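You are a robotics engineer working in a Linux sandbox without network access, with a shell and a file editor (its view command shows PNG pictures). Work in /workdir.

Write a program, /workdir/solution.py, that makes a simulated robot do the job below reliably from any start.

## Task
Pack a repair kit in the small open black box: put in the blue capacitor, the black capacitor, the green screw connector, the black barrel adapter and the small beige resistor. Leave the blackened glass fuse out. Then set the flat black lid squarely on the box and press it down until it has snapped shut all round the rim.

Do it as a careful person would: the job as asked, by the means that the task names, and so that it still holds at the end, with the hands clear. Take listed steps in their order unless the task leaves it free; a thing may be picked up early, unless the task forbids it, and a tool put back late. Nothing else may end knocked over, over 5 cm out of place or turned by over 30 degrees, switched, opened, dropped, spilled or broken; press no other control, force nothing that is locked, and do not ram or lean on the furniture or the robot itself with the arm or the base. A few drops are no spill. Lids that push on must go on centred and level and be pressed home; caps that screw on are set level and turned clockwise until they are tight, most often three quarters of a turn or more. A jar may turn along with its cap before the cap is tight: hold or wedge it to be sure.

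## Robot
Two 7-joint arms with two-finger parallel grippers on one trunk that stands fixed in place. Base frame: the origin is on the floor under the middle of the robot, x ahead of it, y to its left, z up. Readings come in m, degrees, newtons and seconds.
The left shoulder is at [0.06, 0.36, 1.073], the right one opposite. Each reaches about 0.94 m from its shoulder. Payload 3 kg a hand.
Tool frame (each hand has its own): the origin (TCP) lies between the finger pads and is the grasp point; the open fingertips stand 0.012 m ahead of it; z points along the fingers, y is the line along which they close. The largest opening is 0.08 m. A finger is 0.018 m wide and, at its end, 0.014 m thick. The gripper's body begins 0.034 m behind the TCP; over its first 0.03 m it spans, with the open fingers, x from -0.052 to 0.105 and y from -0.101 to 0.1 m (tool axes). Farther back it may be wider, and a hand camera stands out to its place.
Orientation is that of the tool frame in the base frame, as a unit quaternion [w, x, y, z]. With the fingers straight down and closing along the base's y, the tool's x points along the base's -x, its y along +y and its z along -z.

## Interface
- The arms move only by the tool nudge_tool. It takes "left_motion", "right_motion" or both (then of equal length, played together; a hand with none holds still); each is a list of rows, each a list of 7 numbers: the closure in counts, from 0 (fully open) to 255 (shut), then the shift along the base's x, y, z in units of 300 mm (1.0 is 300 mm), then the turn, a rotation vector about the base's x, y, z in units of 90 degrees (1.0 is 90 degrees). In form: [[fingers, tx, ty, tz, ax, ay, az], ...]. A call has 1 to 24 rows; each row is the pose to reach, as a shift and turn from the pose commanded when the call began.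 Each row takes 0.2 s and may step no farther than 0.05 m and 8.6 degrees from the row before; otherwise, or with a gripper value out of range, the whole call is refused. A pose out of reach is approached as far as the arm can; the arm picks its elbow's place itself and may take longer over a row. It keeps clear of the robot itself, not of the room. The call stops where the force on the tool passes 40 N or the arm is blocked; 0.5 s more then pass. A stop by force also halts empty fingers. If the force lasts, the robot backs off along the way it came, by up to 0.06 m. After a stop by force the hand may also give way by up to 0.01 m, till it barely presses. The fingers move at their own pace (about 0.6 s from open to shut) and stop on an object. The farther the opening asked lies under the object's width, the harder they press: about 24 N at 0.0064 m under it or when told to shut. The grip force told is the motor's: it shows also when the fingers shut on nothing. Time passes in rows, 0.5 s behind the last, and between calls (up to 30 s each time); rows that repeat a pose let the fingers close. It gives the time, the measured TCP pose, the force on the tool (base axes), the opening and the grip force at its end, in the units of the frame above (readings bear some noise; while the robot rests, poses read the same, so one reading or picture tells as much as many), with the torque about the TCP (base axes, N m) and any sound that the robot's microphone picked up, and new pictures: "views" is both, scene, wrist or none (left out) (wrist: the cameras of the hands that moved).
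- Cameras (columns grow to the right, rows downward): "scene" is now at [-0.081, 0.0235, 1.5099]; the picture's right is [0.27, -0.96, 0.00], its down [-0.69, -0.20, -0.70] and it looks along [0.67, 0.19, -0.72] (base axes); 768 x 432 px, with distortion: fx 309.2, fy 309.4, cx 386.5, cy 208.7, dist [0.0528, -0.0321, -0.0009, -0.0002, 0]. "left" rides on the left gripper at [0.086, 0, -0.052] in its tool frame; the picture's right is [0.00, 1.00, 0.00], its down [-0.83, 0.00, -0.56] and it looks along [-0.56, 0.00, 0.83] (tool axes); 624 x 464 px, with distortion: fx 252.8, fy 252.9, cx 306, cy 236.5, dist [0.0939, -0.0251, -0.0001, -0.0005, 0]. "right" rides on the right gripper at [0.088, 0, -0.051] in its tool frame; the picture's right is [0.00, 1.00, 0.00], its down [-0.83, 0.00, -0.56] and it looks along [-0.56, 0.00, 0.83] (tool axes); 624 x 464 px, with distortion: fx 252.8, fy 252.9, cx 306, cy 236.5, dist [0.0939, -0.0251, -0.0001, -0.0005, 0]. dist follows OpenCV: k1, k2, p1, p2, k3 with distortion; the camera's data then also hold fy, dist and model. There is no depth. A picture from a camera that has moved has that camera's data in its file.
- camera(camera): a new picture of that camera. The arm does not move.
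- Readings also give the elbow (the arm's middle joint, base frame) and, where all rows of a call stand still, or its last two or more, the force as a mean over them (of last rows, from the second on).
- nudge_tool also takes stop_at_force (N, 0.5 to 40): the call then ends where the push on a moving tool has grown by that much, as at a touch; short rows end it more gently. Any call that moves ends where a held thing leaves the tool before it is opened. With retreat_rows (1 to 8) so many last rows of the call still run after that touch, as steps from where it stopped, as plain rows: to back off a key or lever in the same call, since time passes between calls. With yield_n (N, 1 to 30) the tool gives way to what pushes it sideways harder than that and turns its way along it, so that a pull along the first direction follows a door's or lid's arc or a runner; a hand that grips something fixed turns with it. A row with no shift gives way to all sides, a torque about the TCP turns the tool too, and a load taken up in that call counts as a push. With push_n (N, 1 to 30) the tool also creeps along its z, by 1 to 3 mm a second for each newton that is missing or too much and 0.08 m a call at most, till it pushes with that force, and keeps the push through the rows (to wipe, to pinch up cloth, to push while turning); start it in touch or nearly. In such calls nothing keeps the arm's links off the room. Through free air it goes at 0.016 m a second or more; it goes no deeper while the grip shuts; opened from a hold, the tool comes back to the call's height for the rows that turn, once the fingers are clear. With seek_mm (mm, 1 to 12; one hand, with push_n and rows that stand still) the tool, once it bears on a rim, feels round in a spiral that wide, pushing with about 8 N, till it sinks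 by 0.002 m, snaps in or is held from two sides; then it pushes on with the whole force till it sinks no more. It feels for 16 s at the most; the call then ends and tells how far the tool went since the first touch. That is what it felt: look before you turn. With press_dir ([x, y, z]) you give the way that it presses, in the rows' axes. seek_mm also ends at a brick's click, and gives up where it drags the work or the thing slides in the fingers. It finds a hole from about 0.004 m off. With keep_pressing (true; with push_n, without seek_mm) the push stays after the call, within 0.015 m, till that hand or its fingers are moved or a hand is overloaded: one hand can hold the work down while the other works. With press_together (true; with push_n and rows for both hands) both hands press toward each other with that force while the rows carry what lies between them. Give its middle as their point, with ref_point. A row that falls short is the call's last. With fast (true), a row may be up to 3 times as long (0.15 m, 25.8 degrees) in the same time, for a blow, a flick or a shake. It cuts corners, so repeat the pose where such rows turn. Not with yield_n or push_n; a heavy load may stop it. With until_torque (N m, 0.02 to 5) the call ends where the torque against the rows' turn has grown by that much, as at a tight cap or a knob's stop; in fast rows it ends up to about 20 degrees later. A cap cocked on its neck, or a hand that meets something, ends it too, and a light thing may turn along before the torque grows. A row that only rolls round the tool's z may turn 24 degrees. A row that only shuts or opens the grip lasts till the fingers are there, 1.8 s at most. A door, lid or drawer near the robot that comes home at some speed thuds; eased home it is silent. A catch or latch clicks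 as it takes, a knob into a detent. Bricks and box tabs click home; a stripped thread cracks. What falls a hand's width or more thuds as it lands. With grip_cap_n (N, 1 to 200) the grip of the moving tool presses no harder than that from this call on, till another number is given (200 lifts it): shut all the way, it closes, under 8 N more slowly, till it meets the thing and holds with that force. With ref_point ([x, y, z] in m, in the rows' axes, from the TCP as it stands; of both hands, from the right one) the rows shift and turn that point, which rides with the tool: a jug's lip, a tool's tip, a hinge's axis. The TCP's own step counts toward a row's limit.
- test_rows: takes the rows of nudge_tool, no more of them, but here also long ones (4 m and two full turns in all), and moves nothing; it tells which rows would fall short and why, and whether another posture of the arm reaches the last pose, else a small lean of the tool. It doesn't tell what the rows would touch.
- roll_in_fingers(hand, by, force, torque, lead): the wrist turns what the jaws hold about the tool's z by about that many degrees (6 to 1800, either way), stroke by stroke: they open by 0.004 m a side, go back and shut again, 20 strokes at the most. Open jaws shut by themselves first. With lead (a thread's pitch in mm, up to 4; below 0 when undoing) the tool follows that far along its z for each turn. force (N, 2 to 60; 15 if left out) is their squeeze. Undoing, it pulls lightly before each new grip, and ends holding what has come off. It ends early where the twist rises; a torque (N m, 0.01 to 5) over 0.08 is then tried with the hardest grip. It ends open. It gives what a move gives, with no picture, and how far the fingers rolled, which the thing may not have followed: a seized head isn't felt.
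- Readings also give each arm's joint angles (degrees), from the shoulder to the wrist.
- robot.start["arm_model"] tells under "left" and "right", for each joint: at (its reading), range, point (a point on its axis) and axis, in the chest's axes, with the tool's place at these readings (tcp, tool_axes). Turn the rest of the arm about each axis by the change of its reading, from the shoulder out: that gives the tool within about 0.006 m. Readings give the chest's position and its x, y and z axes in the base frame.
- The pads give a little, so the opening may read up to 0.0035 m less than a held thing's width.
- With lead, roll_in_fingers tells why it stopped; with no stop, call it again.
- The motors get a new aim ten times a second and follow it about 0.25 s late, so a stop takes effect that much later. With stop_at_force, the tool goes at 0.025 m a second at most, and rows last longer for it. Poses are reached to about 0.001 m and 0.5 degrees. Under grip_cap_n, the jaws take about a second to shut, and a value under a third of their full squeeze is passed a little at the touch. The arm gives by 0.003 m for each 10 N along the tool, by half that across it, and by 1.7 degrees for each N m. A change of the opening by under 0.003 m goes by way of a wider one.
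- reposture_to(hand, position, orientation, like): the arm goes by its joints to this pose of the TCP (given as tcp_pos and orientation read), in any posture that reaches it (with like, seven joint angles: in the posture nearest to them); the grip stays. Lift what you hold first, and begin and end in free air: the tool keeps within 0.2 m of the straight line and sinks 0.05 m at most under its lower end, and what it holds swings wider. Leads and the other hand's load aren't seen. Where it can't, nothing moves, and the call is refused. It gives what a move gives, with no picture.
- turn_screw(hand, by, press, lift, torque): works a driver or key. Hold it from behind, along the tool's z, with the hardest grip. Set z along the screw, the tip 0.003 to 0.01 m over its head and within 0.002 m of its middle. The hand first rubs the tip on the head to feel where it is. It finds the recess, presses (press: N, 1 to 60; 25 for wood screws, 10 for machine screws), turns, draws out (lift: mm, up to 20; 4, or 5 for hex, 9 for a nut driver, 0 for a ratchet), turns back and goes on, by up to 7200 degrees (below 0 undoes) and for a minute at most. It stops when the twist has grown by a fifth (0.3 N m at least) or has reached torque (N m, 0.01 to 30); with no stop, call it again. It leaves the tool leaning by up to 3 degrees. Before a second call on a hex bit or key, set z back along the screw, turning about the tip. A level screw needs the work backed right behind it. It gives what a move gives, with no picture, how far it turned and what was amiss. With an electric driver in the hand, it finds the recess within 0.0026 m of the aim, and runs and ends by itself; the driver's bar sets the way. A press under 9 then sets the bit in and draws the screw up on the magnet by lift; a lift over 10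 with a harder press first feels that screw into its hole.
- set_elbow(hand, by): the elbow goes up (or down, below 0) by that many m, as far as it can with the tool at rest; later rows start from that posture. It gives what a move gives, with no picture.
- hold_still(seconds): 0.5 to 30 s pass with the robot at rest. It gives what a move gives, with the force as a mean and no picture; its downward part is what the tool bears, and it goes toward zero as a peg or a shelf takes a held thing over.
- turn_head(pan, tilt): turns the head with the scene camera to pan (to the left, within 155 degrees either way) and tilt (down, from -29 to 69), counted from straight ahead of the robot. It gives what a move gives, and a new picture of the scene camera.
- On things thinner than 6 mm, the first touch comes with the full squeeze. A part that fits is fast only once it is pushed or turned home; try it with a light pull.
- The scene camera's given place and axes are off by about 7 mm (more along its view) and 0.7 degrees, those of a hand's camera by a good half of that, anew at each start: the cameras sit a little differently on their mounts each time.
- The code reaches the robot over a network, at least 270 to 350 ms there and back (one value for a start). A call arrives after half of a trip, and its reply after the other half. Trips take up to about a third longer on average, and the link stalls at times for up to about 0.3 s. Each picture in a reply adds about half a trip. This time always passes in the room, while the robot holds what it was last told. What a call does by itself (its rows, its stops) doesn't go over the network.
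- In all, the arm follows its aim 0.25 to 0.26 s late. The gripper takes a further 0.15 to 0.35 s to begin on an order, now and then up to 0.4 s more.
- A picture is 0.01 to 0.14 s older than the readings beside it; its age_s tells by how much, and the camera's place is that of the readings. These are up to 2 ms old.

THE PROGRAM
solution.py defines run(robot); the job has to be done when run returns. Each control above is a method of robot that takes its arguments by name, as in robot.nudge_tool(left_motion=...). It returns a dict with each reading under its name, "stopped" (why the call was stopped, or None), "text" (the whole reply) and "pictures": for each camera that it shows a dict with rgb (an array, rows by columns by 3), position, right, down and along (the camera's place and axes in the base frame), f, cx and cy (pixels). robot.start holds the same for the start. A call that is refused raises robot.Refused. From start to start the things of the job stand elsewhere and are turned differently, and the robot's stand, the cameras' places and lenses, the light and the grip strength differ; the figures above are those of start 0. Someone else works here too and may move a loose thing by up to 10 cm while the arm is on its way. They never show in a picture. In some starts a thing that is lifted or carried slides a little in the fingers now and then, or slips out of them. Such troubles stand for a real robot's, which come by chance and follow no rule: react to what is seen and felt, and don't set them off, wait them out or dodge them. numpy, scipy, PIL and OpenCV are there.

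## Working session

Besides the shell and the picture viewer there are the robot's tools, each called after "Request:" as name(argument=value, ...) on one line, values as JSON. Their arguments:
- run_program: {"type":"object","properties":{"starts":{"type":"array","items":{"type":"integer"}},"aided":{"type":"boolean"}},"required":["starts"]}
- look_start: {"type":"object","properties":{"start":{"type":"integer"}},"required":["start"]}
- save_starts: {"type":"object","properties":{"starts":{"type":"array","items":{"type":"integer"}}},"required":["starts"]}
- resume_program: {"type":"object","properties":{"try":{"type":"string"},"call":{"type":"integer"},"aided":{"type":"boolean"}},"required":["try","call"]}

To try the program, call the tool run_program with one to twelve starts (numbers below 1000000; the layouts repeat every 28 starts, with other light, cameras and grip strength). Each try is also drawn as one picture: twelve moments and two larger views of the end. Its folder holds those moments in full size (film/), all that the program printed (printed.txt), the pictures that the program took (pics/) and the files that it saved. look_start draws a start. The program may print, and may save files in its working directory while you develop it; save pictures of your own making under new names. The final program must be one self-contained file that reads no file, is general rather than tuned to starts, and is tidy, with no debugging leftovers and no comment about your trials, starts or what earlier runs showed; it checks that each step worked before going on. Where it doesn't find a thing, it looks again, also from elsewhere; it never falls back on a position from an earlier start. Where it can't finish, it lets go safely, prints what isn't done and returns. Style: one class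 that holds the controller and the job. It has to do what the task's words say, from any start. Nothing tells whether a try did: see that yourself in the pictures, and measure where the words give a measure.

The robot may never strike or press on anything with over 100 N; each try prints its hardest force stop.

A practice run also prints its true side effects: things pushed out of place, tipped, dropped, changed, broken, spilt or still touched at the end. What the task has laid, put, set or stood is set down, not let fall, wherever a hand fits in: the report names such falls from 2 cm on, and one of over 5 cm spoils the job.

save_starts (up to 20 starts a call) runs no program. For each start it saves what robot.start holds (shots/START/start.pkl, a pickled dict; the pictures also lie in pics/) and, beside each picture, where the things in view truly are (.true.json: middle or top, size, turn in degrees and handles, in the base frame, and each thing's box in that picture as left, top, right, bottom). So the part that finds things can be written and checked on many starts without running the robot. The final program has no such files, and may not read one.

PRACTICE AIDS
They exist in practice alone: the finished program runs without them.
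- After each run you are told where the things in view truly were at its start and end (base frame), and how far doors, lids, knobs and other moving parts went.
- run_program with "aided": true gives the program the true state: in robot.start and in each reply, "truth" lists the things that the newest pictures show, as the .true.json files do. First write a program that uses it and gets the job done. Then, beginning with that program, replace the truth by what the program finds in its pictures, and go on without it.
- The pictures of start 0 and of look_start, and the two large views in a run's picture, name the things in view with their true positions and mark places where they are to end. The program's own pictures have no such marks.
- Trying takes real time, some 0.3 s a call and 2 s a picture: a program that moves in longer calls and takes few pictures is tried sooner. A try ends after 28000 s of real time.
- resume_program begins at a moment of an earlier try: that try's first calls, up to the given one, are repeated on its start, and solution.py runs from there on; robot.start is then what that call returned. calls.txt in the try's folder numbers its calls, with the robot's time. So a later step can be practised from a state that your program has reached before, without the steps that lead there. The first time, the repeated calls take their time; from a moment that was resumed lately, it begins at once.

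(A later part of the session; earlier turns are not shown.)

View /workdir/tmp/a.png

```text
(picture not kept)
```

```bash
cd /workdir && sed -n 1,420p solution.py
```

```text
"""Pack the repair kit into the project box and snap the lid shut."""

from contextlib import suppress
from itertools import product
from types import SimpleNamespace as Record

import cv2
import numpy as np
from scipy import ndimage
from scipy.optimize import linear_sum_assignment
from scipy.spatial.transform import Rotation


class KitPacker:
    """Finds the things with the hand cameras, packs the box and closes it.

    Lengths are in metres and angles in degrees. A pose is [x, y, z, yaw, pitch, roll]; at zero
    angles the fingers point down and the camera is on the robot's side. A thing's place is
    [x, y, z, yaw], with pitch and roll if it leans: z is its underside, and its own x runs along it.
    A step that fails raises RuntimeError; what is held is then put back and the step begun anew.
    """

    # The parts in the order of packing, each with the spot in the box (x, y, yaw) that suits it.
    PARTS = {"blue capacitor": (-0.003, 0.02, 0), "black capacitor": (-0.003, -0.02, 0),
             "screw connector": (-0.001, 0.0, 90), "barrel adapter": (0.032, 0.0, 0),
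             "resistor": (-0.027, 0.0, 0)}
    # Given in mm. size: length, width and height of the body; ends: the length with tabs or a tip;
    # span: the length that these may take, whichever way round the thing lies.
    SHAPES = {name: Record(colour=colour, size=np.array(size) / 1000, ends=ends / 1000, span=span / 1000,
                           round=name.endswith(("capacitor", "adapter", "fuse")))
              for name, colour, size, ends, span in (
                  ("blue capacitor", "blue", (25, 15.5, 15.5), 25, 25),
                  ("black capacitor", "black", (25, 15.5, 15.5), 25, 25),
                  ("screw connector", "green", (16, 10, 11), 16, 16),
                  ("barrel adapter", "black", (26, 12.7, 12.7), 36, 46),
                  ("resistor", "beige", (22, 9, 9), 34, 34),
                  ("fuse", "black", (24, 6, 6), 34, 34),
                  ("box", None, (99.4, 67.4, 33), 100, 100),
                  ("lid", None, (99.4, 67.4, 4.2), 100, 100))}
    # How bright the black parts are in blue light, against the wood.
    SHADES = {"black capacitor": 0.38, "barrel adapter": 0.19, "fuse": 0.48}
    # Red, green and blue in a balanced picture.
    FINGER_COLOUR, WOOD_COLOUR = np.float32([[1.06, 1, 0.92], [1.22, 1, 0.78]])
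    WALL, FLOOR = 0.0025, 0.004
    KNOB = Record(x=-0.025, size=(0.018, 0.023), top=0.009)
    # What tells a thing's ends apart: x, z, length and width of a patch round the knob or the tip.
    MARKS = {"lid": (-0.025, 0.0063, 0.0234, 0.03), "barrel adapter": (0.0205, 0.0063, 0.007, 0.008)}

    UP = np.array([0.0, 0.0, 1.0])
    RISE = np.array([0.0, 0.0, 1.0, 0.0, 0.0, 0.0])
    FINGERS_DOWN = np.diag([-1.0, 1.0, -1.0])
    OPEN, TIP = 0.08, 0.012
    # Corners of a pad as its camera sees them: tool axes, y counted from the pad's face.
    PAD = np.array([[9, 9.5, 9], [9, -1.1, 8.8], [-4, 0.5, 11.5], [-9, 0.8, 10.5], [-9, 0.7, -0.6],
                    [-9, 0.5, -5.9], [-9, 8.6, -6.3], [9, 9.7, -5.6]]) / 1000
    # Tool z and the finger's thickness there.
    FINGER = ((0.012, 0.014), (0.003, 0.0152), (-0.006, 0.0165), (-0.011, 0.0185),
              (-0.016, 0.0213), (-0.025, 0.025), (-0.034, 0.029))
    # The work space begins this far ahead; things are worked on within these distances of a shoulder.
    NEAREST, REACH, RANGES = 0.47, 0.875, {"box": 0.768, "lid": 0.798}
    # Camera places for searching: x, y to the hand's own side, and height over the table.
    VIEWPOINTS = ((0.72, 0.14, 0.33), (0.80, 0.03, 0.27), (0.58, 0.03, 0.3), (0.60, 0.28, 0.3),
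                  (0.88, 0.25, 0.3))
    ATTEMPTS, TIME_ALLOWED = 5, 1200

    def __init__(self, robot):
        self.robot, start = robot, robot.start
        self.clock, self.deadline = start["clock"], start["clock"] + self.TIME_ALLOWED
        self.places = {}    # where each thing was last seen on the table
        self.contents = {}  # places of the packed parts, in the box's frame
        self.dropped = []   # parts that have slipped out over the box or near it
        self.missed = []    # poses at which a grip has failed
        self.fallen = None  # the lid's load record, while it may lie on the box unfastened
        self.troubled = self.box_ready = self.snapped = False
        self.arms = []
        for hand, side in (("right", -1), ("left", 1)):
            joint = np.dot(start["arm_model"][hand]["point"][0], start["chest axes"])
            self.arms.append(Record(hand=hand, side=side, shoulder=start["chest position"] + joint,
                                    rest=list(start[f"{hand}_joint angles"]),
                                    closure=0, load=None, parked=False))
        self.note(start)
        self.table = min(arm.pose[2] for arm in self.arms) - 0.2  # keeps the hands high till it is measured
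        for arm in self.arms:
            picture, tool = start["pictures"][arm.hand], self.tool_axes(arm.pose)
            arm.axes = arm.given_axes = tool.T @ self.camera_axes(picture)
            arm.eye = arm.given_eye = (picture["position"] - arm.pose[:3]) @ tool
            arm.gains = self.white_balance(arm, picture)

    # ------------------------------------------------------------------ geometry

    @staticmethod
    def turn(yaw, pitch=0.0, roll=0.0):
        """Rotation matrix from degrees about z, then the new y, then the new x."""
        angles = np.stack(np.broadcast_arrays(yaw, pitch, roll), axis=-1)
        return Rotation.from_euler("ZYX", angles, degrees=True).as_matrix()

    @staticmethod
    def wrap(angle, period=360):
        """The equivalent angle nearest to zero."""
        return (angle + period / 2) % period - period / 2

    @staticmethod
    def apart(a, b):
        """Level distance between points, places or poses."""
        return np.linalg.norm(a[..., :2] - b[..., :2], axis=-1)

    @staticmethod
    def cuboid(xs, ys, zs):
        """All combinations of the given coordinates, as points."""
        return np.stack(np.meshgrid(xs, ys, zs, indexing="ij"), -1).reshape(-1, 3).astype(float)

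    def tool_axes(self, pose):
        """The tool's axes at one pose or many, as the columns of a rotation matrix."""
        return self.turn(*pose[..., 3:].T) @ self.FINGERS_DOWN

    def pose_of(self, position, tool):
        """The pose with this position and these tool axes."""
        return np.r_[position, Rotation.from_matrix(tool @ self.FINGERS_DOWN).as_euler("ZYX", degrees=True)]

    def placed(self, points, place):
        """Points of a thing's own frame in the base frame."""
        return points @ self.turn(*place[3:]).T + place[:3]

    def body(self, name):
        """Points that span a thing's body, in its own frame."""
        shape = self.SHAPES[name]
        length, width, height = shape.size
        if not shape.round:
            return self.cuboid((-length / 2, length / 2), (-width / 2, width / 2), (0, height))
        return np.array([[x, np.cos(a) * width / 2, (1 + np.sin(a)) * height / 2]
                         for x in (-length / 2, length / 2) for a in np.radians(range(0, 360, 30))])

    def bulk(self, name):
        """Points all through the room that a thing may take, in its own frame."""
        shape = self.SHAPES[name]
        xs, ys = (np.linspace(-size / 2, size / 2, 2 + int(size / 0.007))
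                  for size in (shape.ends, shape.size[1]))
        return self.cuboid(xs + (shape.span - shape.ends) / 2, ys, (0, shape.size[2]))

    def fingers(self, opening):
        """Points all through each of the two fingers, in the tool frame."""
        one = np.vstack([self.cuboid(np.linspace(-0.009, 0.009, 4),
                                     opening / 2 + np.linspace(0, thickness, 4), [z])
                         for z, thickness in self.FINGER])
        return np.array([one, one * [1, -1, 1]])

    def clearance(self, points, places, but=None):
        """How far a set of points, or each of many sets, keeps from the things at some places."""
        least = np.full(points.shape[:-2], 0.1)
        for name in places.keys() - {but}:
            shape, place = self.SHAPES[name], places[name]
            own = np.abs((points - place[:3]) @ self.turn(*place[3:]))
            beyond = own - [shape.span / 2, shape.size[1] / 2, shape.size[2]]
            least = np.minimum(least, beyond.max(-1).min(-1))
        return least

    def strain(self, arm, pose):
        """How far a pose lies beyond an arm's reach, and beyond the range that its wrist turns."""
        x, y, z = np.einsum("...i,...ij->j...", arm.shoulder - pose[..., :3], self.tool_axes(pose))
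        stretch = np.hypot(np.hypot(x, y) - 0.088, z + 0.207) - 0.7194
        return stretch, np.abs(self.wrap(np.degrees(np.arctan2(y, x)) + 45 * arm.side)) - 150

    @staticmethod
    def bearing(arm, point):
        """The direction from an arm's shoulder to a point."""
        x, y = point[:2] - arm.shoulder[:2]
        return np.degrees(np.arctan2(y, x))

    def wound(self, arm, pose):
        """The same pose with its yaw counted within the range that the wrist turns."""
        middle = self.bearing(arm, pose) - 45 * arm.side
        return np.r_[pose[:3], middle + self.wrap(pose[3] - middle), pose[4:]]

    # ------------------------------------------------------------------ pictures

    @staticmethod
    def camera_axes(picture):
        """A picture's right, down and viewing direction as a rotation matrix."""
        axes = np.array([picture["right"], picture["down"], picture["along"]]).T
        return Rotation.from_matrix(axes).as_matrix()

    @staticmethod
    def project(view, points):
        """Pixels of base-frame points."""
        q = (points - view.eye) @ view.axes
        n = q[..., :2] / np.maximum(q[..., 2:], 1e-3)
        k1, k2, p1, p2, k3 = view.dist
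        r2 = np.minimum((n * n).sum(-1, keepdims=True), 2.6)
        n = (n * (1 + r2 * (k1 + r2 * (k2 + r2 * k3)) + 2 * (n @ [p2, p1])[..., None])
             + r2 * [p2, p1])
        return n * view.lens.diagonal()[:2] + view.lens[:2, 2]

    @staticmethod
    def unproject(view, pixels, z):
        """Points at height z that the pixels show."""
        flat = np.asarray(pixels, float).reshape(-1, 1, 2)
        n = cv2.undistortPoints(flat, view.lens, view.dist)[:, 0]
        rays = np.c_[n, np.ones(len(n))] @ view.axes.T
        return view.eye + rays * ((z - view.eye[2]) / np.minimum(rays[:, 2:], -1e-3))

    @staticmethod
    def sample(image, pixels, outside=0.0):
        """Values of a picture at fractional pixels."""
        return ndimage.map_coordinates(image.astype(np.float32, copy=False),
                                       np.moveaxis(pixels[..., ::-1], -1, 0), order=1, cval=outside)

    @staticmethod
    def outline(view, points, spacing, phase=0.5):
        """Points along the outline of a convex body as a view sees it, and their directions."""
        q = (points - view.eye) @ view.axes
        flat = q[:, :2] / np.maximum(q[:, 2:], 1e-3)
        ring = points[cv2.convexHull(flat.astype(np.float32), returnPoints=False)[:, 0]]
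        spots, ways = [], []
        for a, b in zip(ring, np.roll(ring, -1, 0)):
            length = np.linalg.norm(b - a)
            count = max(1, round(length / spacing))
            spots.append(a + np.outer((np.arange(count) + phase) / count, b - a))
            ways.append(np.tile((b - a) / length, (count, 1)))
        return np.vstack(spots), np.vstack(ways)

    def silhouette(self, view, points, grow=0):
        """Mask of the pixels that a convex body covers, grown by some pixels."""
        mask = np.zeros(view.grey.shape, np.uint8)
        if ((points - view.eye) @ view.axes[:, 2]).min() > 0.005:
            ring = self.project(view, self.outline(view, points, 0.004, 0.0)[0])
            ring = np.round(np.clip(ring, -2000, 2000) * 16).astype(np.int32)
            cv2.fillPoly(mask, [ring], 1, shift=4)
            if grow:
                cv2.polylines(mask, [ring], True, 1, 2 * grow, shift=4)
        return mask > 0

    def optics(self, arm, picture):
        """A hand camera's lens and its corrected place."""
        tool = self.camera_axes(picture) @ arm.given_axes.T
        tcp = picture["position"] - tool @ arm.given_eye
        lens = np.array([[picture["f"], 0, picture["cx"]], [0, picture["fy"], picture["cy"]], [0, 0, 1]])
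        return Record(tool=tool, tcp=tcp, eye=tcp + tool @ arm.eye, axes=tool @ arm.axes,
                      lens=lens, dist=np.array(picture["dist"]))

    def white_balance(self, arm, picture):
        """The gains that take out a camera's colour cast, from how it shows the hand's pale fingers."""
        view, across = self.optics(arm, picture), arm.width / 2 + np.linspace(0.006, 0.014, 8)
        patch = self.cuboid([0.009], np.r_[across, -across], np.linspace(-0.028, -0.014, 14))
        pixels = self.project(view, patch @ view.tool.T + view.tcp)
        colours = np.transpose([self.sample(channel, pixels, 255) + 1 for channel in cv2.split(picture["rgb"])])
        unclipped = colours[colours.max(1) <= max(245, np.percentile(colours.max(1), 20))]
        return np.float32(self.FINGER_COLOUR / np.median(unclipped / unclipped[:, 1:2], axis=0))

    def make_view(self, arm, picture):
        """A hand camera's picture with its colours balanced and sorted; glare is filled in as on wood."""
        view, raw = self.optics(arm, picture), cv2.GaussianBlur(picture["rgb"].astype(np.float32), (0, 0), 0.7)
        colours = raw * arm.gains
        colours = np.where(raw > 250, self.WOOD_COLOUR * (colours / self.WOOD_COLOUR).max(2, keepdims=True), colours)
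        view.grey = colours.mean(2)
        view.hidden = np.ones(view.grey.shape, bool)
        view.hidden[2:int(picture["cy"] + 0.77 * picture["fy"]), 2:-2] = False
        for finger in self.fingers(arm.width - 0.002):
            view.hidden |= self.silhouette(view, finger * [1.2, 1, 1] @ view.tool.T + view.tcp, 4)
        self.sort_colours(view, colours)
        return view

    @staticmethod
    def sort_colours(view, colours):
        """Mark the wood, and the colours of the things as they differ from the wood."""
        slopes = np.diff(np.log(cv2.GaussianBlur(colours, (0, 0), 0.7) + 8), axis=2)
        warm = (slopes.max(2) < -0.04) & ~view.hidden
        if warm.mean() < 0.02:
            raise RuntimeError("the table is not in view")
        view.bright = np.percentile(view.grey[warm], 70)
        usual = np.median(slopes[warm & (view.grey > 0.55 * view.bright)], axis=0)
        tint = slopes[..., 0] - slopes[..., 1] * usual[0] / usual[1]
        view.wood = (warm & (view.grey > 0.4 * view.bright) & (np.abs(tint) < 0.05)
                     & (np.abs(slopes.sum(2) / usual.sum() - 1) < 0.5))
        weight = view.wood + np.float32(1e-3)
        light = (cv2.blur(weight * np.where(view.wood, view.grey, view.bright), (61, 61))
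                 / cv2.blur(weight, (61, 61)))
        red, green, blue = np.moveaxis(colours, 2, 0) / light
        view.masks = {"blue": (blue - red > 0.05) & (blue > 1.25 * green),
                      "green": (green - red > 0.02) & (green > blue) & (tint > 0.15)}
        plain = ~ndimage.binary_dilation(view.masks["blue"] | view.masks["green"], iterations=3)
        view.masks["beige"] = (tint > 0.055) & (green > 0.35) & (blue < 0.88 * green) & plain
        view.masks["black"] = (view.grey < 0.45 * light) & plain
        view.contrast = {"blue": -red, "green": 3 * (green - red * np.exp(usual[0])),
                         "beige": 6 * tint, "black": 0.75 * blue - 1.25 * red}
        view.shade = blue / np.exp(usual @ [1 / 3, 2 / 3])

    def edges(self, view, points, reach, spacing, above):
        """Look across a dark body's expected outline, above some height, for its edge.

        Gives the outline points that are in plain view, their outward directions in the
        picture, the edge pixels, and which of those are true edges.
        """
        spots, ways = self.outline(view, points, spacing)
        at = self.project(view, spots)
        along = self.project(view, spots + 1e-4 * ways) - at
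        out = along[:, ::-1] * [1, -1] / (np.linalg.norm(along, axis=1, keepdims=True) + 1e-12)
        clear = (self.sample(view.hidden, np.array([at, at + 3 * out]), 1.0).sum(0) == 0) & (spots[:, 2] > above)
        spots, at, out = spots[clear], at[clear], out[clear]
        steps = np.arange(-reach - 2.5, reach + 2.6, 0.5)
        line = self.sample(view.grey, at[:, None] + steps[:, None] * out[:, None], np.nan)
        rise = np.nan_to_num(line[:, 6:-4] - line[:, 4:-6])
        leaves_dark = line[:, :-10] < 0.6 * line[:, 10:]
        peak = np.argmax(rise * leaves_dark, 1).clip(1, rise.shape[1] - 2)
        rows = np.arange(len(at))
        a, b, c = rise[rows, peak - 1], rise[rows, peak], rise[rows, peak + 1]
        shift = steps[peak + 5] + 0.25 * np.clip((a - c) / np.minimum(a - 2 * b + c, -1e-6), -2, 2)
        found = at + shift[:, None] * out
        true = (leaves_dark[rows, peak] & (line[rows, peak + 10] > 0.33 * view.bright)
                & (self.sample(view.hidden, found, 1.0) == 0))
        return spots, out, found, true

    def align(self, view, bodies, pivot, freedom, reaches, spacing=0.002, above=0.0):
        """Move dark convex bodies as one until their outlines lie on the edges seen.

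        freedom: how far the shift (m) and the turn about the pivot (rad) may be expected to go.
        reaches: how many pixels to search in each round. Gives the turn, the shift and, for
        each visible outline point, whether it lies on an edge.
        """
        def moved(points, x):
            return (points - pivot) @ Rotation.from_rotvec(x[3:]).as_matrix().T + pivot + x[:3]

        freedom = np.maximum(freedom, 1e-7)
        x = np.zeros(6)
        for reach in reaches:
            seen = [self.edges(view, moved(body, x), reach, spacing, above) for body in bodies]
            spots, out, found, true = (np.concatenate(column) for column in zip(*seen))
            spots = (spots - pivot - x[:3]) @ Rotation.from_rotvec(x[3:]).as_matrix() + pivot
            gap, *nudged = (((self.project(view, moved(spots, x + nudge)) - found) * out).sum(1)
                            for nudge in 1e-6 * np.eye(7, 6, -1))
            slope = (np.array(nudged) - gap).T * 1e6 * freedom
            step = np.zeros(6)
            for _ in range(8):
                weight = 2 * true / (1 + ((gap + slope @ step) / (0.25 * reach)) ** 2)
                step = -np.linalg.solve(slope.T * weight @ slope + np.eye(6),
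                                        slope.T * weight @ gap + x / freedom)
            x = x + step * freedom
        hits = true & (np.abs(gap + slope @ step) < 1.3)
        return Rotation.from_rotvec(x[3:]).as_matrix(), x[:3], hits

    # ------------------------------------------------------------------ recognising

    def calibrate(self, arm, views):
        """Correct a camera's mount from where it sees the open pads; tell whether that worked."""
        view = Record(**vars(views[-1]))
        view.grey = np.max([v.grey for v in views], axis=0)
        view.hidden = np.zeros_like(view.hidden)
        pad = self.PAD + [0, arm.width / 2, 0]
        pads = [pad * [1, side, 1] @ view.tool.T + view.tcp for side in (1, -1)]
        turn, shift, hits = self.align(view, pads, view.eye, [0.005] * 3 + [0.004] * 3,
                                       (24, 16, 10, 6, 3, 2, 2), 0.0005)
        if hits.mean() < 0.75:
            return False
        arm.eye = (view.eye - shift @ turn - view.tcp) @ view.tool
        arm.axes = view.tool.T @ turn.T @ view.axes
        return True

    def estimate_table(self, views):
        """The height at which two views from above the table agree."""
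        middle = np.mean([v.eye for v in views], axis=0)
        span = np.arange(-0.2, 0.2, 0.004)
        grid = self.cuboid(middle[0] + span, middle[1] + span, [0])
        logs = [np.log(v.grey + 20) for v in views]
        details = [np.where(v.hidden, 0, cv2.GaussianBlur(log, (0, 0), 2.5) - cv2.blur(log, (31, 31)))
                   for v, log in zip(views, logs)]

        def agreement(z):
            a, b = (self.sample(d, self.project(v, grid + z * self.UP)) for v, d in zip(views, details))
            return a @ b / (np.linalg.norm(a[b != 0]) * np.linalg.norm(b[a != 0]) + 1e-6)

        height = max(min(v.tcp[2] for v in views) - np.arange(0.08, 0.5, 0.003), key=agreement)
        if agreement(height) < 0.4:
            raise RuntimeError("the views do not agree on the table's height")
        return height

    def bare(self, view, name, place):
        """The share of bare wood where a view should show a thing."""
        shown = self.silhouette(view, self.placed(self.body(name), place))
        shown = ndimage.binary_erosion(shown, iterations=2) & ~view.hidden
        return view.wood[shown].sum() / max(shown.sum(), 1)

    def fit_slab(self, view, name, place, least):
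        """Fit the box or the lid to the edges near a place: the place, and the share that fits.

        At least this share of the outline counts as due. The foot of the box is lost in shadow.
        """
        corners = self.placed(self.body(name), place)
        above = place[2] + (0.012 if name == "box" else -0.01)
        turn, shift, hits = self.align(view, [corners], corners.mean(0), [0.01, 0.01, 0.0003, 0, 0, 0.1],
                                       (16, 8, 4, 2), above=above)
        fitted = place[:4] + [*shift[:2], 0, np.degrees(np.arctan2(turn[1, 0], turn[0, 0]))]
        due = max(len(hits), least * (self.outline(view, corners, 0.002)[0][:, 2] > above).sum())
        return fitted, hits.sum() / due * (self.bare(view, name, fitted) < 0.04)

    def guess_slab(self, view, name, level, least):
        """Up to three places at some level where a dark patch is shaped like the box or the lid."""
        length, width, height = self.SHAPES[name].size
        cell, radius = 0.004, 1.3 * (view.eye[2] - self.table)
        span = np.arange(-radius, radius, cell)
        grid = self.cuboid(view.eye[0] + span, view.eye[1] + span, [level + 0.8 * height])
        signs = np.where(view.hidden, 0, view.masks["black"] * 1.0 - view.wood)
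        plan = self.sample(signs, self.project(view, grid)).reshape(len(span), -1)
        patch = self.cuboid(*[np.arange(-18, 19) * cell] * 2, [0])
        yaws, scores = np.arange(0, 180, 6), []
        for yaw in yaws:
            beyond = (np.abs(patch @ self.turn(yaw))[:, :2] - [length / 2, width / 2]).max(1)
            kernel = np.select([beyond < 0, beyond < 0.009], [1.0, -1.0]).reshape(37, 37)
            scores.append(cv2.filter2D(plan, -1, kernel / np.abs(kernel).sum(),
                                       borderType=cv2.BORDER_CONSTANT).ravel())
        best, turned = np.max(scores, 0), yaws[np.argmax(scores, 0)]
        for _ in range(3):
            k = best.argmax()
            if best[k] > least:
                yield np.r_[grid[k, :2], level, turned[k]]
            best[self.apart(grid, grid[k]) < 0.06] = 0

    def find_slab(self, view, name):
        """The best match for the box or the lid on the table: its place, and the share that fits."""
        if name in self.places:
            place, share = self.fit_slab(view, name, self.places[name], 0.35)
            if share > 0.72:
```

```bash
cd /workdir && sed -n 420,820p solution.py
```

```text
            if share > 0.72:
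                return place, share
        fits = [self.fit_slab(view, name, guess, 0.85) for guess in self.guess_slab(view, name, self.table, 0.4)]
        return max(fits, key=lambda fit: fit[1], default=(None, 0.0))

    def fit_fallen_lid(self, view):
        """The place of a lid that lies beside the box, leans against it or lies on its rim."""
        box, height = self.places["box"], self.SHAPES["box"].size[2]
        view = Record(**vars(view))
        view.hidden = view.hidden | self.silhouette(view, self.placed(self.body("box"), box), 2)
        fits = [(15, box + [0, 0, height, 0])]
        for rise, lean in ((0, 0), (height, 0), (0.6 * height, 0.4)):
            for guess in self.guess_slab(view, "lid", self.table + rise, 0.1):
                hinge = np.cross(self.UP, guess[:3] - box[:3]) / max(self.apart(guess, box), 1e-6)
                axes = Rotation.from_rotvec(lean * hinge).as_matrix() @ self.turn(guess[3])
                turn, shift, hits = self.align(view, [self.body("lid") @ axes.T + guess[:3]], guess[:3],
                                               [0.01, 0.01, 0.005 * lean, 0.4 * lean, 0.4 * lean, 0.1],
                                               (16, 12, 8, 6, 4, 2, 2))
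                place = self.pose_of(guess[:3] + shift, turn @ axes @ self.FINGERS_DOWN)
                hover = abs(self.placed(self.body("lid"), place)[:, 2].min() - self.table) if lean else 0
                if self.apart(place, box) < 0.2 and self.bare(view, "lid", place) < 0.05:
                    fits.append((hits.sum() - 0.5 * (~hits).sum() - 15 * lean - 2000 * hover, place))
        return max(fits, key=lambda fit: fit[0])[1]

    def fit_part(self, view, name, pixel, unknown):
        """Match a small thing's outline to the edges round a pixel: its place, and how well it fits."""
        shape, cell, half = self.SHAPES[name], 0.00033, 110
        level = self.table + shape.size[2] / 2
        spot = self.unproject(view, pixel, level)[0]
        span = np.arange(-half, half + 1) * cell
        pixels = self.project(view, self.cuboid(spot[0] + span, spot[1] + span, [level]))
        plan = self.sample(view.contrast[shape.colour], pixels).reshape(len(span), -1)
        plan = cv2.morphologyEx(plan, cv2.MORPH_CLOSE, np.ones((13, 13))).ravel()  # bridges a printed stripe
        plan[self.sample(unknown, pixels, 1.0) > 0] = np.nan
        yaws, ways = np.arange(0, 180, 3), self.turn(np.arange(0, 360, 7.5))[:, :2, 0]
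        rays = self.body(name) @ self.turn(yaws).transpose(0, 2, 1) + [*spot[:2], self.table] - view.eye
        shown = (view.eye + rays * (level - view.eye[2]) / rays[..., 2:] - spot)[..., :2]
        radii = ((shown @ ways.T).max(1)[..., None] / np.maximum(ways @ ways.T, 1e-3)).min(1)
        blur = 0.001 + 0.6 * np.linalg.norm(spot - view.eye) / view.lens[0, 0]
        offsets = self.cuboid(*[range(-12, 13, 2)] * 2, [0])[:, :2]

        def values(radii):
            cells = np.clip(np.round(radii[..., None] * ways / cell), 12 - half, half - 12) + half
            return plan[np.int32(cells @ [len(span), 1] + (offsets @ [len(span), 1])[:, None, None])]

        full = max(np.nanpercentile(plan, 98) - np.nanmedian(plan), 0.4)
        steps = (values(radii - blur) - values(radii + blur)) / full
        scores = np.nan_to_num(np.sqrt(steps.clip(0, 1)), nan=0.35).mean(2)
        offset, yaw = np.unravel_index(scores.argmax(), scores.shape)
        place, score = np.r_[spot[:2] + offsets[offset] * cell, self.table, yaws[yaw]], scores.max()
        if name in self.SHADES:
            core = self.placed(self.bulk(name) * [0.35, 0.6, 0] + [0, 0, shape.size[2] / 2], place)
            shade = np.percentile(self.sample(view.shade, self.project(view, core), 1.0), 35)
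            score -= 0.4 * max(abs(np.log((shade + 0.01) / self.SHADES[name])) - 0.25, 0)
        return place, score

    def blobs(self, view, colour, covered):
        """Middle pixels of the patches of a colour that may be small things lying on the table."""
        mask = ndimage.binary_opening(ndimage.binary_closing(view.masks[colour]) & ~covered)
        _, labels, stats, middles = cv2.connectedComponentsWithStats(mask.astype(np.uint8))
        middles = np.nan_to_num(middles)
        spots = self.unproject(view, middles, self.table)
        depths = (spots - view.eye) @ view.axes[:, 2]
        areas = stats[:, cv2.CC_STAT_AREA] * (depths / view.lens[0, 0]) ** 2
        rings = self.project(view, spots[:, None] + 0.028 * self.turn(np.arange(0, 360, 15))[:, :, 0])
        foreign = ~(view.wood | view.masks["blue"] | view.hidden | covered)
        aside = self.apart(spots, view.eye) / (view.eye[2] - self.table)
        likely = ((areas > 4e-5) & (areas < 1.2e-3) & (self.sample(foreign, rings).mean(1) < 0.45)
                  & (aside < 1.3) & (depths > 0.095) & (spots[:, 0] > self.NEAREST))
        likely[labels[ndimage.binary_dilation(view.hidden)]] = False
        return middles[likely][np.argsort(aside[likely])[:8]]

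    def scan(self, view):
        """The places of all the things that a view shows on the table.

        They are noted if the camera is right above the thing, or if it is new or has moved.
        """
        found, covered = {}, np.zeros_like(view.hidden)

        def fits_in(name, place):
            return self.clearance(place[None, :3], found) > self.SHAPES[name].size[1] / 3

        def accept(name, place):
            known = self.places.setdefault(name, place)
            place[3] = known[3] + self.wrap(place[3] - known[3], 180)
            if self.apart(place, view.eye) < 0.03 or self.apart(place, known) > 0.006:
                self.places[name] = place
            found[name] = place
            covered[self.silhouette(view, self.placed(self.body(name), place), 2)] = True

        held, packed = [arm.load.name for arm in self.arms if arm.load], self.contents.keys() - self.dropped
        slabs = {name: self.find_slab(view, name) for name in ("box", "lid") if name not in held}
        for name, (place, share) in sorted(slabs.items(), key=lambda slab: -slab[1][1]):
            if share > 0.68 and fits_in(name, place):
                accept(name, place)
        for name in (slabs.keys() & self.places.keys()) - found.keys():
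            if self.bare(view, name, self.places[name]) < 0.05:
                covered |= self.silhouette(view, self.placed(self.body(name), self.places[name]), 2)
        for colour in view.masks:
            names = [name for name, shape in self.SHAPES.items() if shape.colour == colour]
            fits = [[self.fit_part(view, name, pixel, view.hidden | covered) for name in names]
                    for pixel in self.blobs(view, colour, covered)]
            gains = np.reshape([max(score - (0.64 if name in packed else 0.54), 0) ** 2 * fits_in(name, place)
                                for row in fits for name, (place, score) in zip(names, row)], (-1, len(names)))
            pairs = zip(*linear_sum_assignment(gains, maximize=True))
            for row, k in sorted(pairs, key=lambda pair: -gains[pair]):
                name, place = names[k], fits[row][k][0]
                if gains[row, k] > gains[row].max() / 2 and name not in held and fits_in(name, place):
                    accept(name, place)
        return found

    def orient(self, name, view):
        """Turn a thing's own frame so that its mark lies where the view shows it."""
        x, z, length, width = self.MARKS[name]
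        span = np.linspace(-0.5, 0.5, 40)
        area = self.cuboid(x + span * length, span * width, [z])
        relief = ndimage.gaussian_gradient_magnitude(view.grey, 1.2)

        def roughness(place):
            return self.sample(relief, self.project(view, self.placed(area, place))).mean()

        place = self.places[name]
        self.places[name] = max(place, np.r_[place[:3], place[3] + 180, -place[4:]], key=roughness)

    # ------------------------------------------------------------------ moving

    def call(self, control, **arguments):
        """Use one of the robot's controls and note what it reads."""
        if self.clock > self.deadline:
            raise TimeoutError("the time allowed has run out")
        try:
            reply = getattr(self.robot, control)(**arguments)
        except self.robot.Refused as refusal:
            raise RuntimeError(f"the robot refused: {refusal}") from refusal
        self.note(reply)
        return reply

    def note(self, reply):
        """Keep a reply's readings, and listen for the lid."""
        self.clock = reply.get("clock", self.clock)
        self.snapped |= any("heard" in line and "snap" in line for line in reply["text"].splitlines())
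        for arm in self.arms:
            if f"{arm.hand}_tcp_pos" in reply:
                tool = Rotation.from_quat(np.roll(reply[f"{arm.hand}_orientation"], -1)).as_matrix()
                arm.pose = self.wound(arm, self.pose_of(reply[f"{arm.hand}_tcp_pos"], tool))
                arm.width = reply[f"{arm.hand}_gripper_width"]
                arm.contorted = (np.abs(reply[f"{arm.hand}_joint angles"])[:5:2] > [100, 100, 140]).any()

    def nudge(self, arm, steps, touch=None):
        """Play shifts and turns; with touch (N), stop at a contact and tell whether there was one."""
        arguments = {f"{arm.hand}_motion": [[arm.closure, *step] for step in np.round(steps, 6).tolist()]}
        if touch:
            arguments["stop_at_force"] = touch
        stopped = self.call("nudge_tool", **arguments)["stopped"]
        if arm.load and arm.width < arm.load.width / 2:
            name = arm.load.name
            self.note_fall(arm)
            raise RuntimeError(f"the {name} has slipped out")
        if stopped and not (touch and "the force on the tool" in stopped):
            raise RuntimeError(f"the {arm.hand} hand was stopped: {stopped}")
        return bool(stopped)

    def move(self, arm, pose, step=0.024, touch=None):
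        """Go straight to a pose, or as near as the arm reaches; tell whether it touched."""
        way = self.wound(arm, pose) - arm.pose
        count = int(max(np.linalg.norm(way[:3]) / step, np.linalg.norm(way[3:]) / 7)) + 1
        path = arm.pose + np.outer(np.linspace(0, 1, count + 1), way)
        for _ in range(3):
            excess = np.maximum(self.strain(arm, path[1:])[0] + 0.002, 0) / self.apart(path[1:], arm.shoulder)
            path[1:, :2] -= excess[:, None] * (path[1:, :2] - arm.shoulder[:2])
        for first in range(0, count, 24):
            origin, poses = path[first], path[first + 1:first + 25]
            turns = Rotation.from_matrix(self.tool_axes(poses) @ self.tool_axes(origin).T).as_rotvec()
            if self.nudge(arm, np.c_[(poses - origin)[:, :3] / 0.3, turns / (np.pi / 2)], touch):
                return True
            miss = arm.pose - poses[-1]
            if not touch and (np.linalg.norm(miss[:3]) > 0.008 or np.abs(self.wrap(miss[3:])).max() > 4):
                raise RuntimeError(f"the {arm.hand} hand has not arrived")
        return False

    def settle(self, arm, pose, tolerance):
        """Come to a nearby pose, to within a level distance if the arm can."""
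        for _ in range(3):
            if self.apart(pose, arm.pose) < tolerance and abs(self.wrap(pose[3] - arm.pose[3])) < 700 * tolerance:
                return
            self.move(arm, pose)
        if self.apart(pose, arm.pose) > 0.004:
            raise RuntimeError(f"the {arm.hand} hand falls short of its aim")

    def lower(self, arm, pose, beyond=0.0):
        """Come down on a pose, or feel the way to some depth beyond it; tell whether it touched."""
        if not beyond:
            return self.move(arm, pose, 0.0035, touch=4)
        way = pose - arm.pose
        near = pose - np.r_[way[:3] * min(0.004 / np.linalg.norm(way[:3]), 1), 0, 0, 0]
        return self.lower(arm, near) or self.move(arm, pose - beyond * self.RISE, 0.001, touch=3)

    def set_opening(self, arm, opening, wait=True):
        """Open or shut the fingers, at once or during the next move."""
        arm.closure = int(np.clip(round(255 * (1 - opening / self.OPEN)), 0, 255))
        if wait:
            self.nudge(arm, np.zeros((1, 6)))

    def carried(self, arm, points):
        """Points of the held thing's own frame in the tool frame."""
        return points @ arm.load.axes.T + arm.load.origin

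    def safe_height(self, arm, pose):
        """The height at which a hand that is turned like this, and its load, pass over the box."""
        points = self.fingers(0)[0]
        if arm.load:
            points = np.vstack([points, self.carried(arm, self.bulk(arm.load.name))])
        tallest = self.SHAPES["box"].size[2] + self.KNOB.top * self.snapped
        return self.table + tallest + 0.011 - (points @ self.tool_axes(pose)[2]).min()

    def over(self, arm, pose):
        """The pose from which the hand comes in along its fingers."""
        along = self.tool_axes(pose)[:, 2]
        return pose + np.r_[along * max(self.safe_height(arm, pose) - pose[2], 0.01) / along[2], 0, 0, 0]

    def rise(self, arm, height):
        """Go straight up to a height, if the hand is lower."""
        if arm.pose[2] < height - 0.004:
            self.move(arm, np.r_[arm.pose[:2], height, arm.pose[3:]], 0.012)

    def travel(self, arm, pose, opening=None):
        """Go to a pose over the top of all things, with the other hand out of the way."""
        for other in self.arms:
            if other is not arm:
                self.park(other)
        arm.parked = False
        height = max(self.safe_height(arm, arm.pose), self.safe_height(arm, pose))
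        self.rise(arm, height)
        if opening:
            self.set_opening(arm, opening, wait=False)
        self.move(arm, np.r_[pose[:2], max(pose[2], height), pose[3:]], 0.013 if arm.load else 0.024)

    def park(self, arm):
        """Take a hand up and to its own side; a contorted arm goes there by way of its first posture."""
        spot = np.array([0.5, 0.38 * arm.side, self.table + 0.24])
        if arm.contorted:
            with suppress(RuntimeError):
                self.rise(arm, self.table + 0.13)
            self.call("reposture_to", hand=arm.hand, position=spot.tolist(), orientation=[0, 0, 1, 0], like=arm.rest)
        if not arm.parked:
            yaw = arm.pose[3] - self.bearing(arm, arm.pose) + self.bearing(arm, spot)
            self.rise(arm, self.table + 0.09)
            self.move(arm, np.r_[spot, yaw, 0, 0])
            arm.parked = True

    # ------------------------------------------------------------------ looking

    def picture(self, arm):
        """A new picture from an arm's camera."""
        return self.call("camera", camera=arm.hand)["pictures"][arm.hand]

    def look(self, arm):
        """What an arm's camera shows past the fingers and their load."""
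        view = self.make_view(arm, self.picture(arm))
        if arm.load:
            view.hidden |= self.silhouette(view, self.carried(arm, self.bulk(arm.load.name))
                                           @ view.tool.T + view.tcp, 6)
        return view

    def go_look(self, arm, x, y, height):
        """Put an arm's camera over a spot, looking straight down past the open fingers.

        The fingers then slant. They point sideways, and outward only where the reach needs it,
        since the wrist is ill-behaved in line with the forearm.
        """
        if arm.contorted:
            self.park(arm)
        eye = np.array([x, y, self.table + height])
        outward = np.interp(self.apart(eye, arm.shoulder), (0.76, 0.92), (110, 160))
        pose = np.r_[eye, self.bearing(arm, eye) - outward * arm.side, 34, 0]
        pose[:3] -= self.tool_axes(pose) @ arm.eye
        self.travel(arm, pose, self.OPEN)

    def viewer(self, place):
        """The arm to look at a place with: the one at work, unless the other is much nearer."""
        return min(self.arms, key=lambda arm: self.apart(place, arm.shoulder) + 0.1 * arm.parked)

    def inspect(self, name, arm=None):
        """Follow a thing from its last place till it is seen from right above; give that view or None."""
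        close = 0.17 if name in self.PARTS else 0.2
        height = close
        for _ in range(4):
            guess = self.places[name]
            viewer = arm or self.viewer(guess)
            self.go_look(viewer, *guess[:2], height)
            view = self.look(viewer)
            if name in self.scan(view):
                if self.apart(self.places[name], guess) < 0.02:
                    return view
                height = close
            elif height == close:
                height = 0.32
            else:
                break
        return None

    def search(self, name, arm=None):
        """Look for a thing at its last place and then all over the table; give a view of it or None."""
        view = name in self.places and self.inspect(name, arm)
        for viewer, (x, y, height) in product(sorted(self.arms, key=lambda a: a.parked), self.VIEWPOINTS):
            if not view:
                self.go_look(viewer, x, y * viewer.side, height)
                view = name in self.scan(self.look(viewer)) and self.inspect(name, arm)
        return view or None

    def find(self, name, arm=None):
        """A view from right above a thing that has to be on the table."""
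        view = self.search(name, arm)
        if not view:
            raise RuntimeError(f"the {name} is not to be found")
        return view

    def glance(self, arm, name):
        """Take a last look at a thing before reaching for it; give its place as it seems from here."""
        place, view = self.places[name], self.look(arm)
        found = self.scan(view)
        if name not in found and self.bare(view, name, place) > (0.4 if name in self.PARTS else 0.05):
            raise RuntimeError(f"the {name} is no longer where it was")
        return found.get(name, place)

    def feel_table(self, arm):
        """Find the table's height: roughly from two views, then exactly by touching a bare spot."""
        views = []
        for x, y, height in self.VIEWPOINTS[:2]:
            self.go_look(arm, x, y * arm.side, height)
            views.append(self.look(arm))
        self.table, view = self.estimate_table(views), views[0]
        room, ample = ndimage.distance_transform_edt(view.wood), 0.05 * view.lens[0, 0] / (view.eye[2] - self.table)
        rows, columns = np.indices(room.shape)
        merit = np.minimum(room, ample) - 0.15 * np.hypot(columns - view.lens[0, 2], rows - view.lens[1, 2])
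        spot = self.unproject(view, np.unravel_index(merit.argmax(), merit.shape)[::-1], self.table)[0]
        pose = np.r_[spot + self.TIP * self.UP, self.bearing(arm, spot) - 150 * arm.side, 0, 0]
        self.travel(arm, pose + 0.07 * self.RISE, 0.02)
        if not self.move(arm, pose - 0.04 * self.RISE, 0.0015, touch=3):
            raise RuntimeError("the table is not where it seemed to be")
        self.move(arm, arm.pose + 0.004 * self.RISE)
        if not self.move(arm, arm.pose - 0.008 * self.RISE, 0.0008, touch=2.5):
            raise RuntimeError("the table is not where it was felt")
        self.table = arm.pose[2] - self.TIP - 0.0003
        span = np.linspace(-1, 1, 15)
        touched = self.placed(self.cuboid(0.02 * span, 0.032 * span, [-self.TIP]), arm.pose)
        self.rise(arm, self.table + 0.1)
        view = self.look(arm)
        if self.sample(view.wood | view.hidden, self.project(view, touched)).mean() < 0.97:
            raise RuntimeError("the spot where the table was felt is not bare")

    def explore(self):
        """Feel the table, true up both hand cameras and note what lies about."""
        self.feel_table(self.arms[0])
        for arm in self.arms:
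            pictures = []
            for x, y, height in self.VIEWPOINTS:
                self.go_look(arm, x, y * arm.side, height)
                pictures.append(self.picture(arm))
                if len(pictures) > 1 and self.calibrate(arm, [self.make_view(arm, p) for p in pictures]):
                    break
            for picture in pictures:
                self.scan(self.make_view(arm, picture))

    # ------------------------------------------------------------------ grasping

    def part_grasps(self, name):
        """Ways to grip a small part: across it or by its ends, and aslant or off its middle if need be."""
        shape, place = self.SHAPES[name], self.places[name]
        length, width, height = shape.size
        across, endwise = (3, 1) if name.endswith("capacitor") else (0, 4)
        ways = [(skew, skew, width, np.abs(self.turn(skew)[0]) @ [width, shape.ends, 0], length,
                 across + abs(skew) / 8) for skew in range(-48, 49, 12)]
        ways.append((90, 0, shape.ends, shape.span, width, endwise + 350 * (shape.span - length)))
        far = self.beyond_range(name, place) > 0
        backs, back_cost = (np.linspace(0, 0.6, 16), 40) if far else ((0, 0.3, 0.5), 10)
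        for (angle, skew, grip, gap, side, cost), flip, pitch, back in product(
                ways, (0, 180), (0, 12, 24, 35, 45), backs):
            yaw, lean = place[3] + angle + flip, np.radians(pitch)
            ahead = 0.006 * np.sin(lean) + back * side
            lift = max(0.0015, height / 2 - 0.004) + self.TIP * np.cos(lean) + 0.009 * np.sin(lean)
            spot = self.placed(np.array([ahead, 0, lift]), np.r_[place[:3], yaw])
            yield Record(pose=np.r_[spot, yaw, pitch, 0], width=grip, skew=skew, feel=0.0,
                         opening=gap + 0.011, cost=cost + pitch / 15 + back_cost * back)

    def slab_grasps(self, name):
        """Ways to grip the box by a wall, or the lid by its knob, and aslant if need be."""
        place, (length, width, height) = self.places[name], self.SHAPES[name].size
        for quarter, pitch, skew in product(range(4), (0, 12, 24, 35, 42), (0, 14, -14, 28, -28)):
            tool = self.turn(*place[3:]) @ self.turn(90 * quarter + skew, pitch) @ self.FINGERS_DOWN
            slack = 0.012 + 0.02 * np.sin(np.radians(abs(skew)))
            if name == "lid":
                lean, gap = np.radians(pitch), self.KNOB.size[1 - quarter % 2]
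                lift = height + 0.0008 + self.TIP * np.cos(lean) + 0.009 * np.sin(lean)
                yield Record(pose=self.pose_of(self.placed(np.array([self.KNOB.x, 0, lift]), place), tool),
                             opening=gap + slack, width=gap, skew=skew, feel=0.012,
                             cost=pitch + 4 * abs(skew) + (0, 6, 3, 6)[quarter])
                continue
            along, across = (width, length) if quarter % 2 else (length, width)
            for side, end in product((-1, 1), (0, 1)):
                spot = np.array([end * (along / 2 - 0.023), side * (across - self.WALL) / 2, height - 0.001])
```

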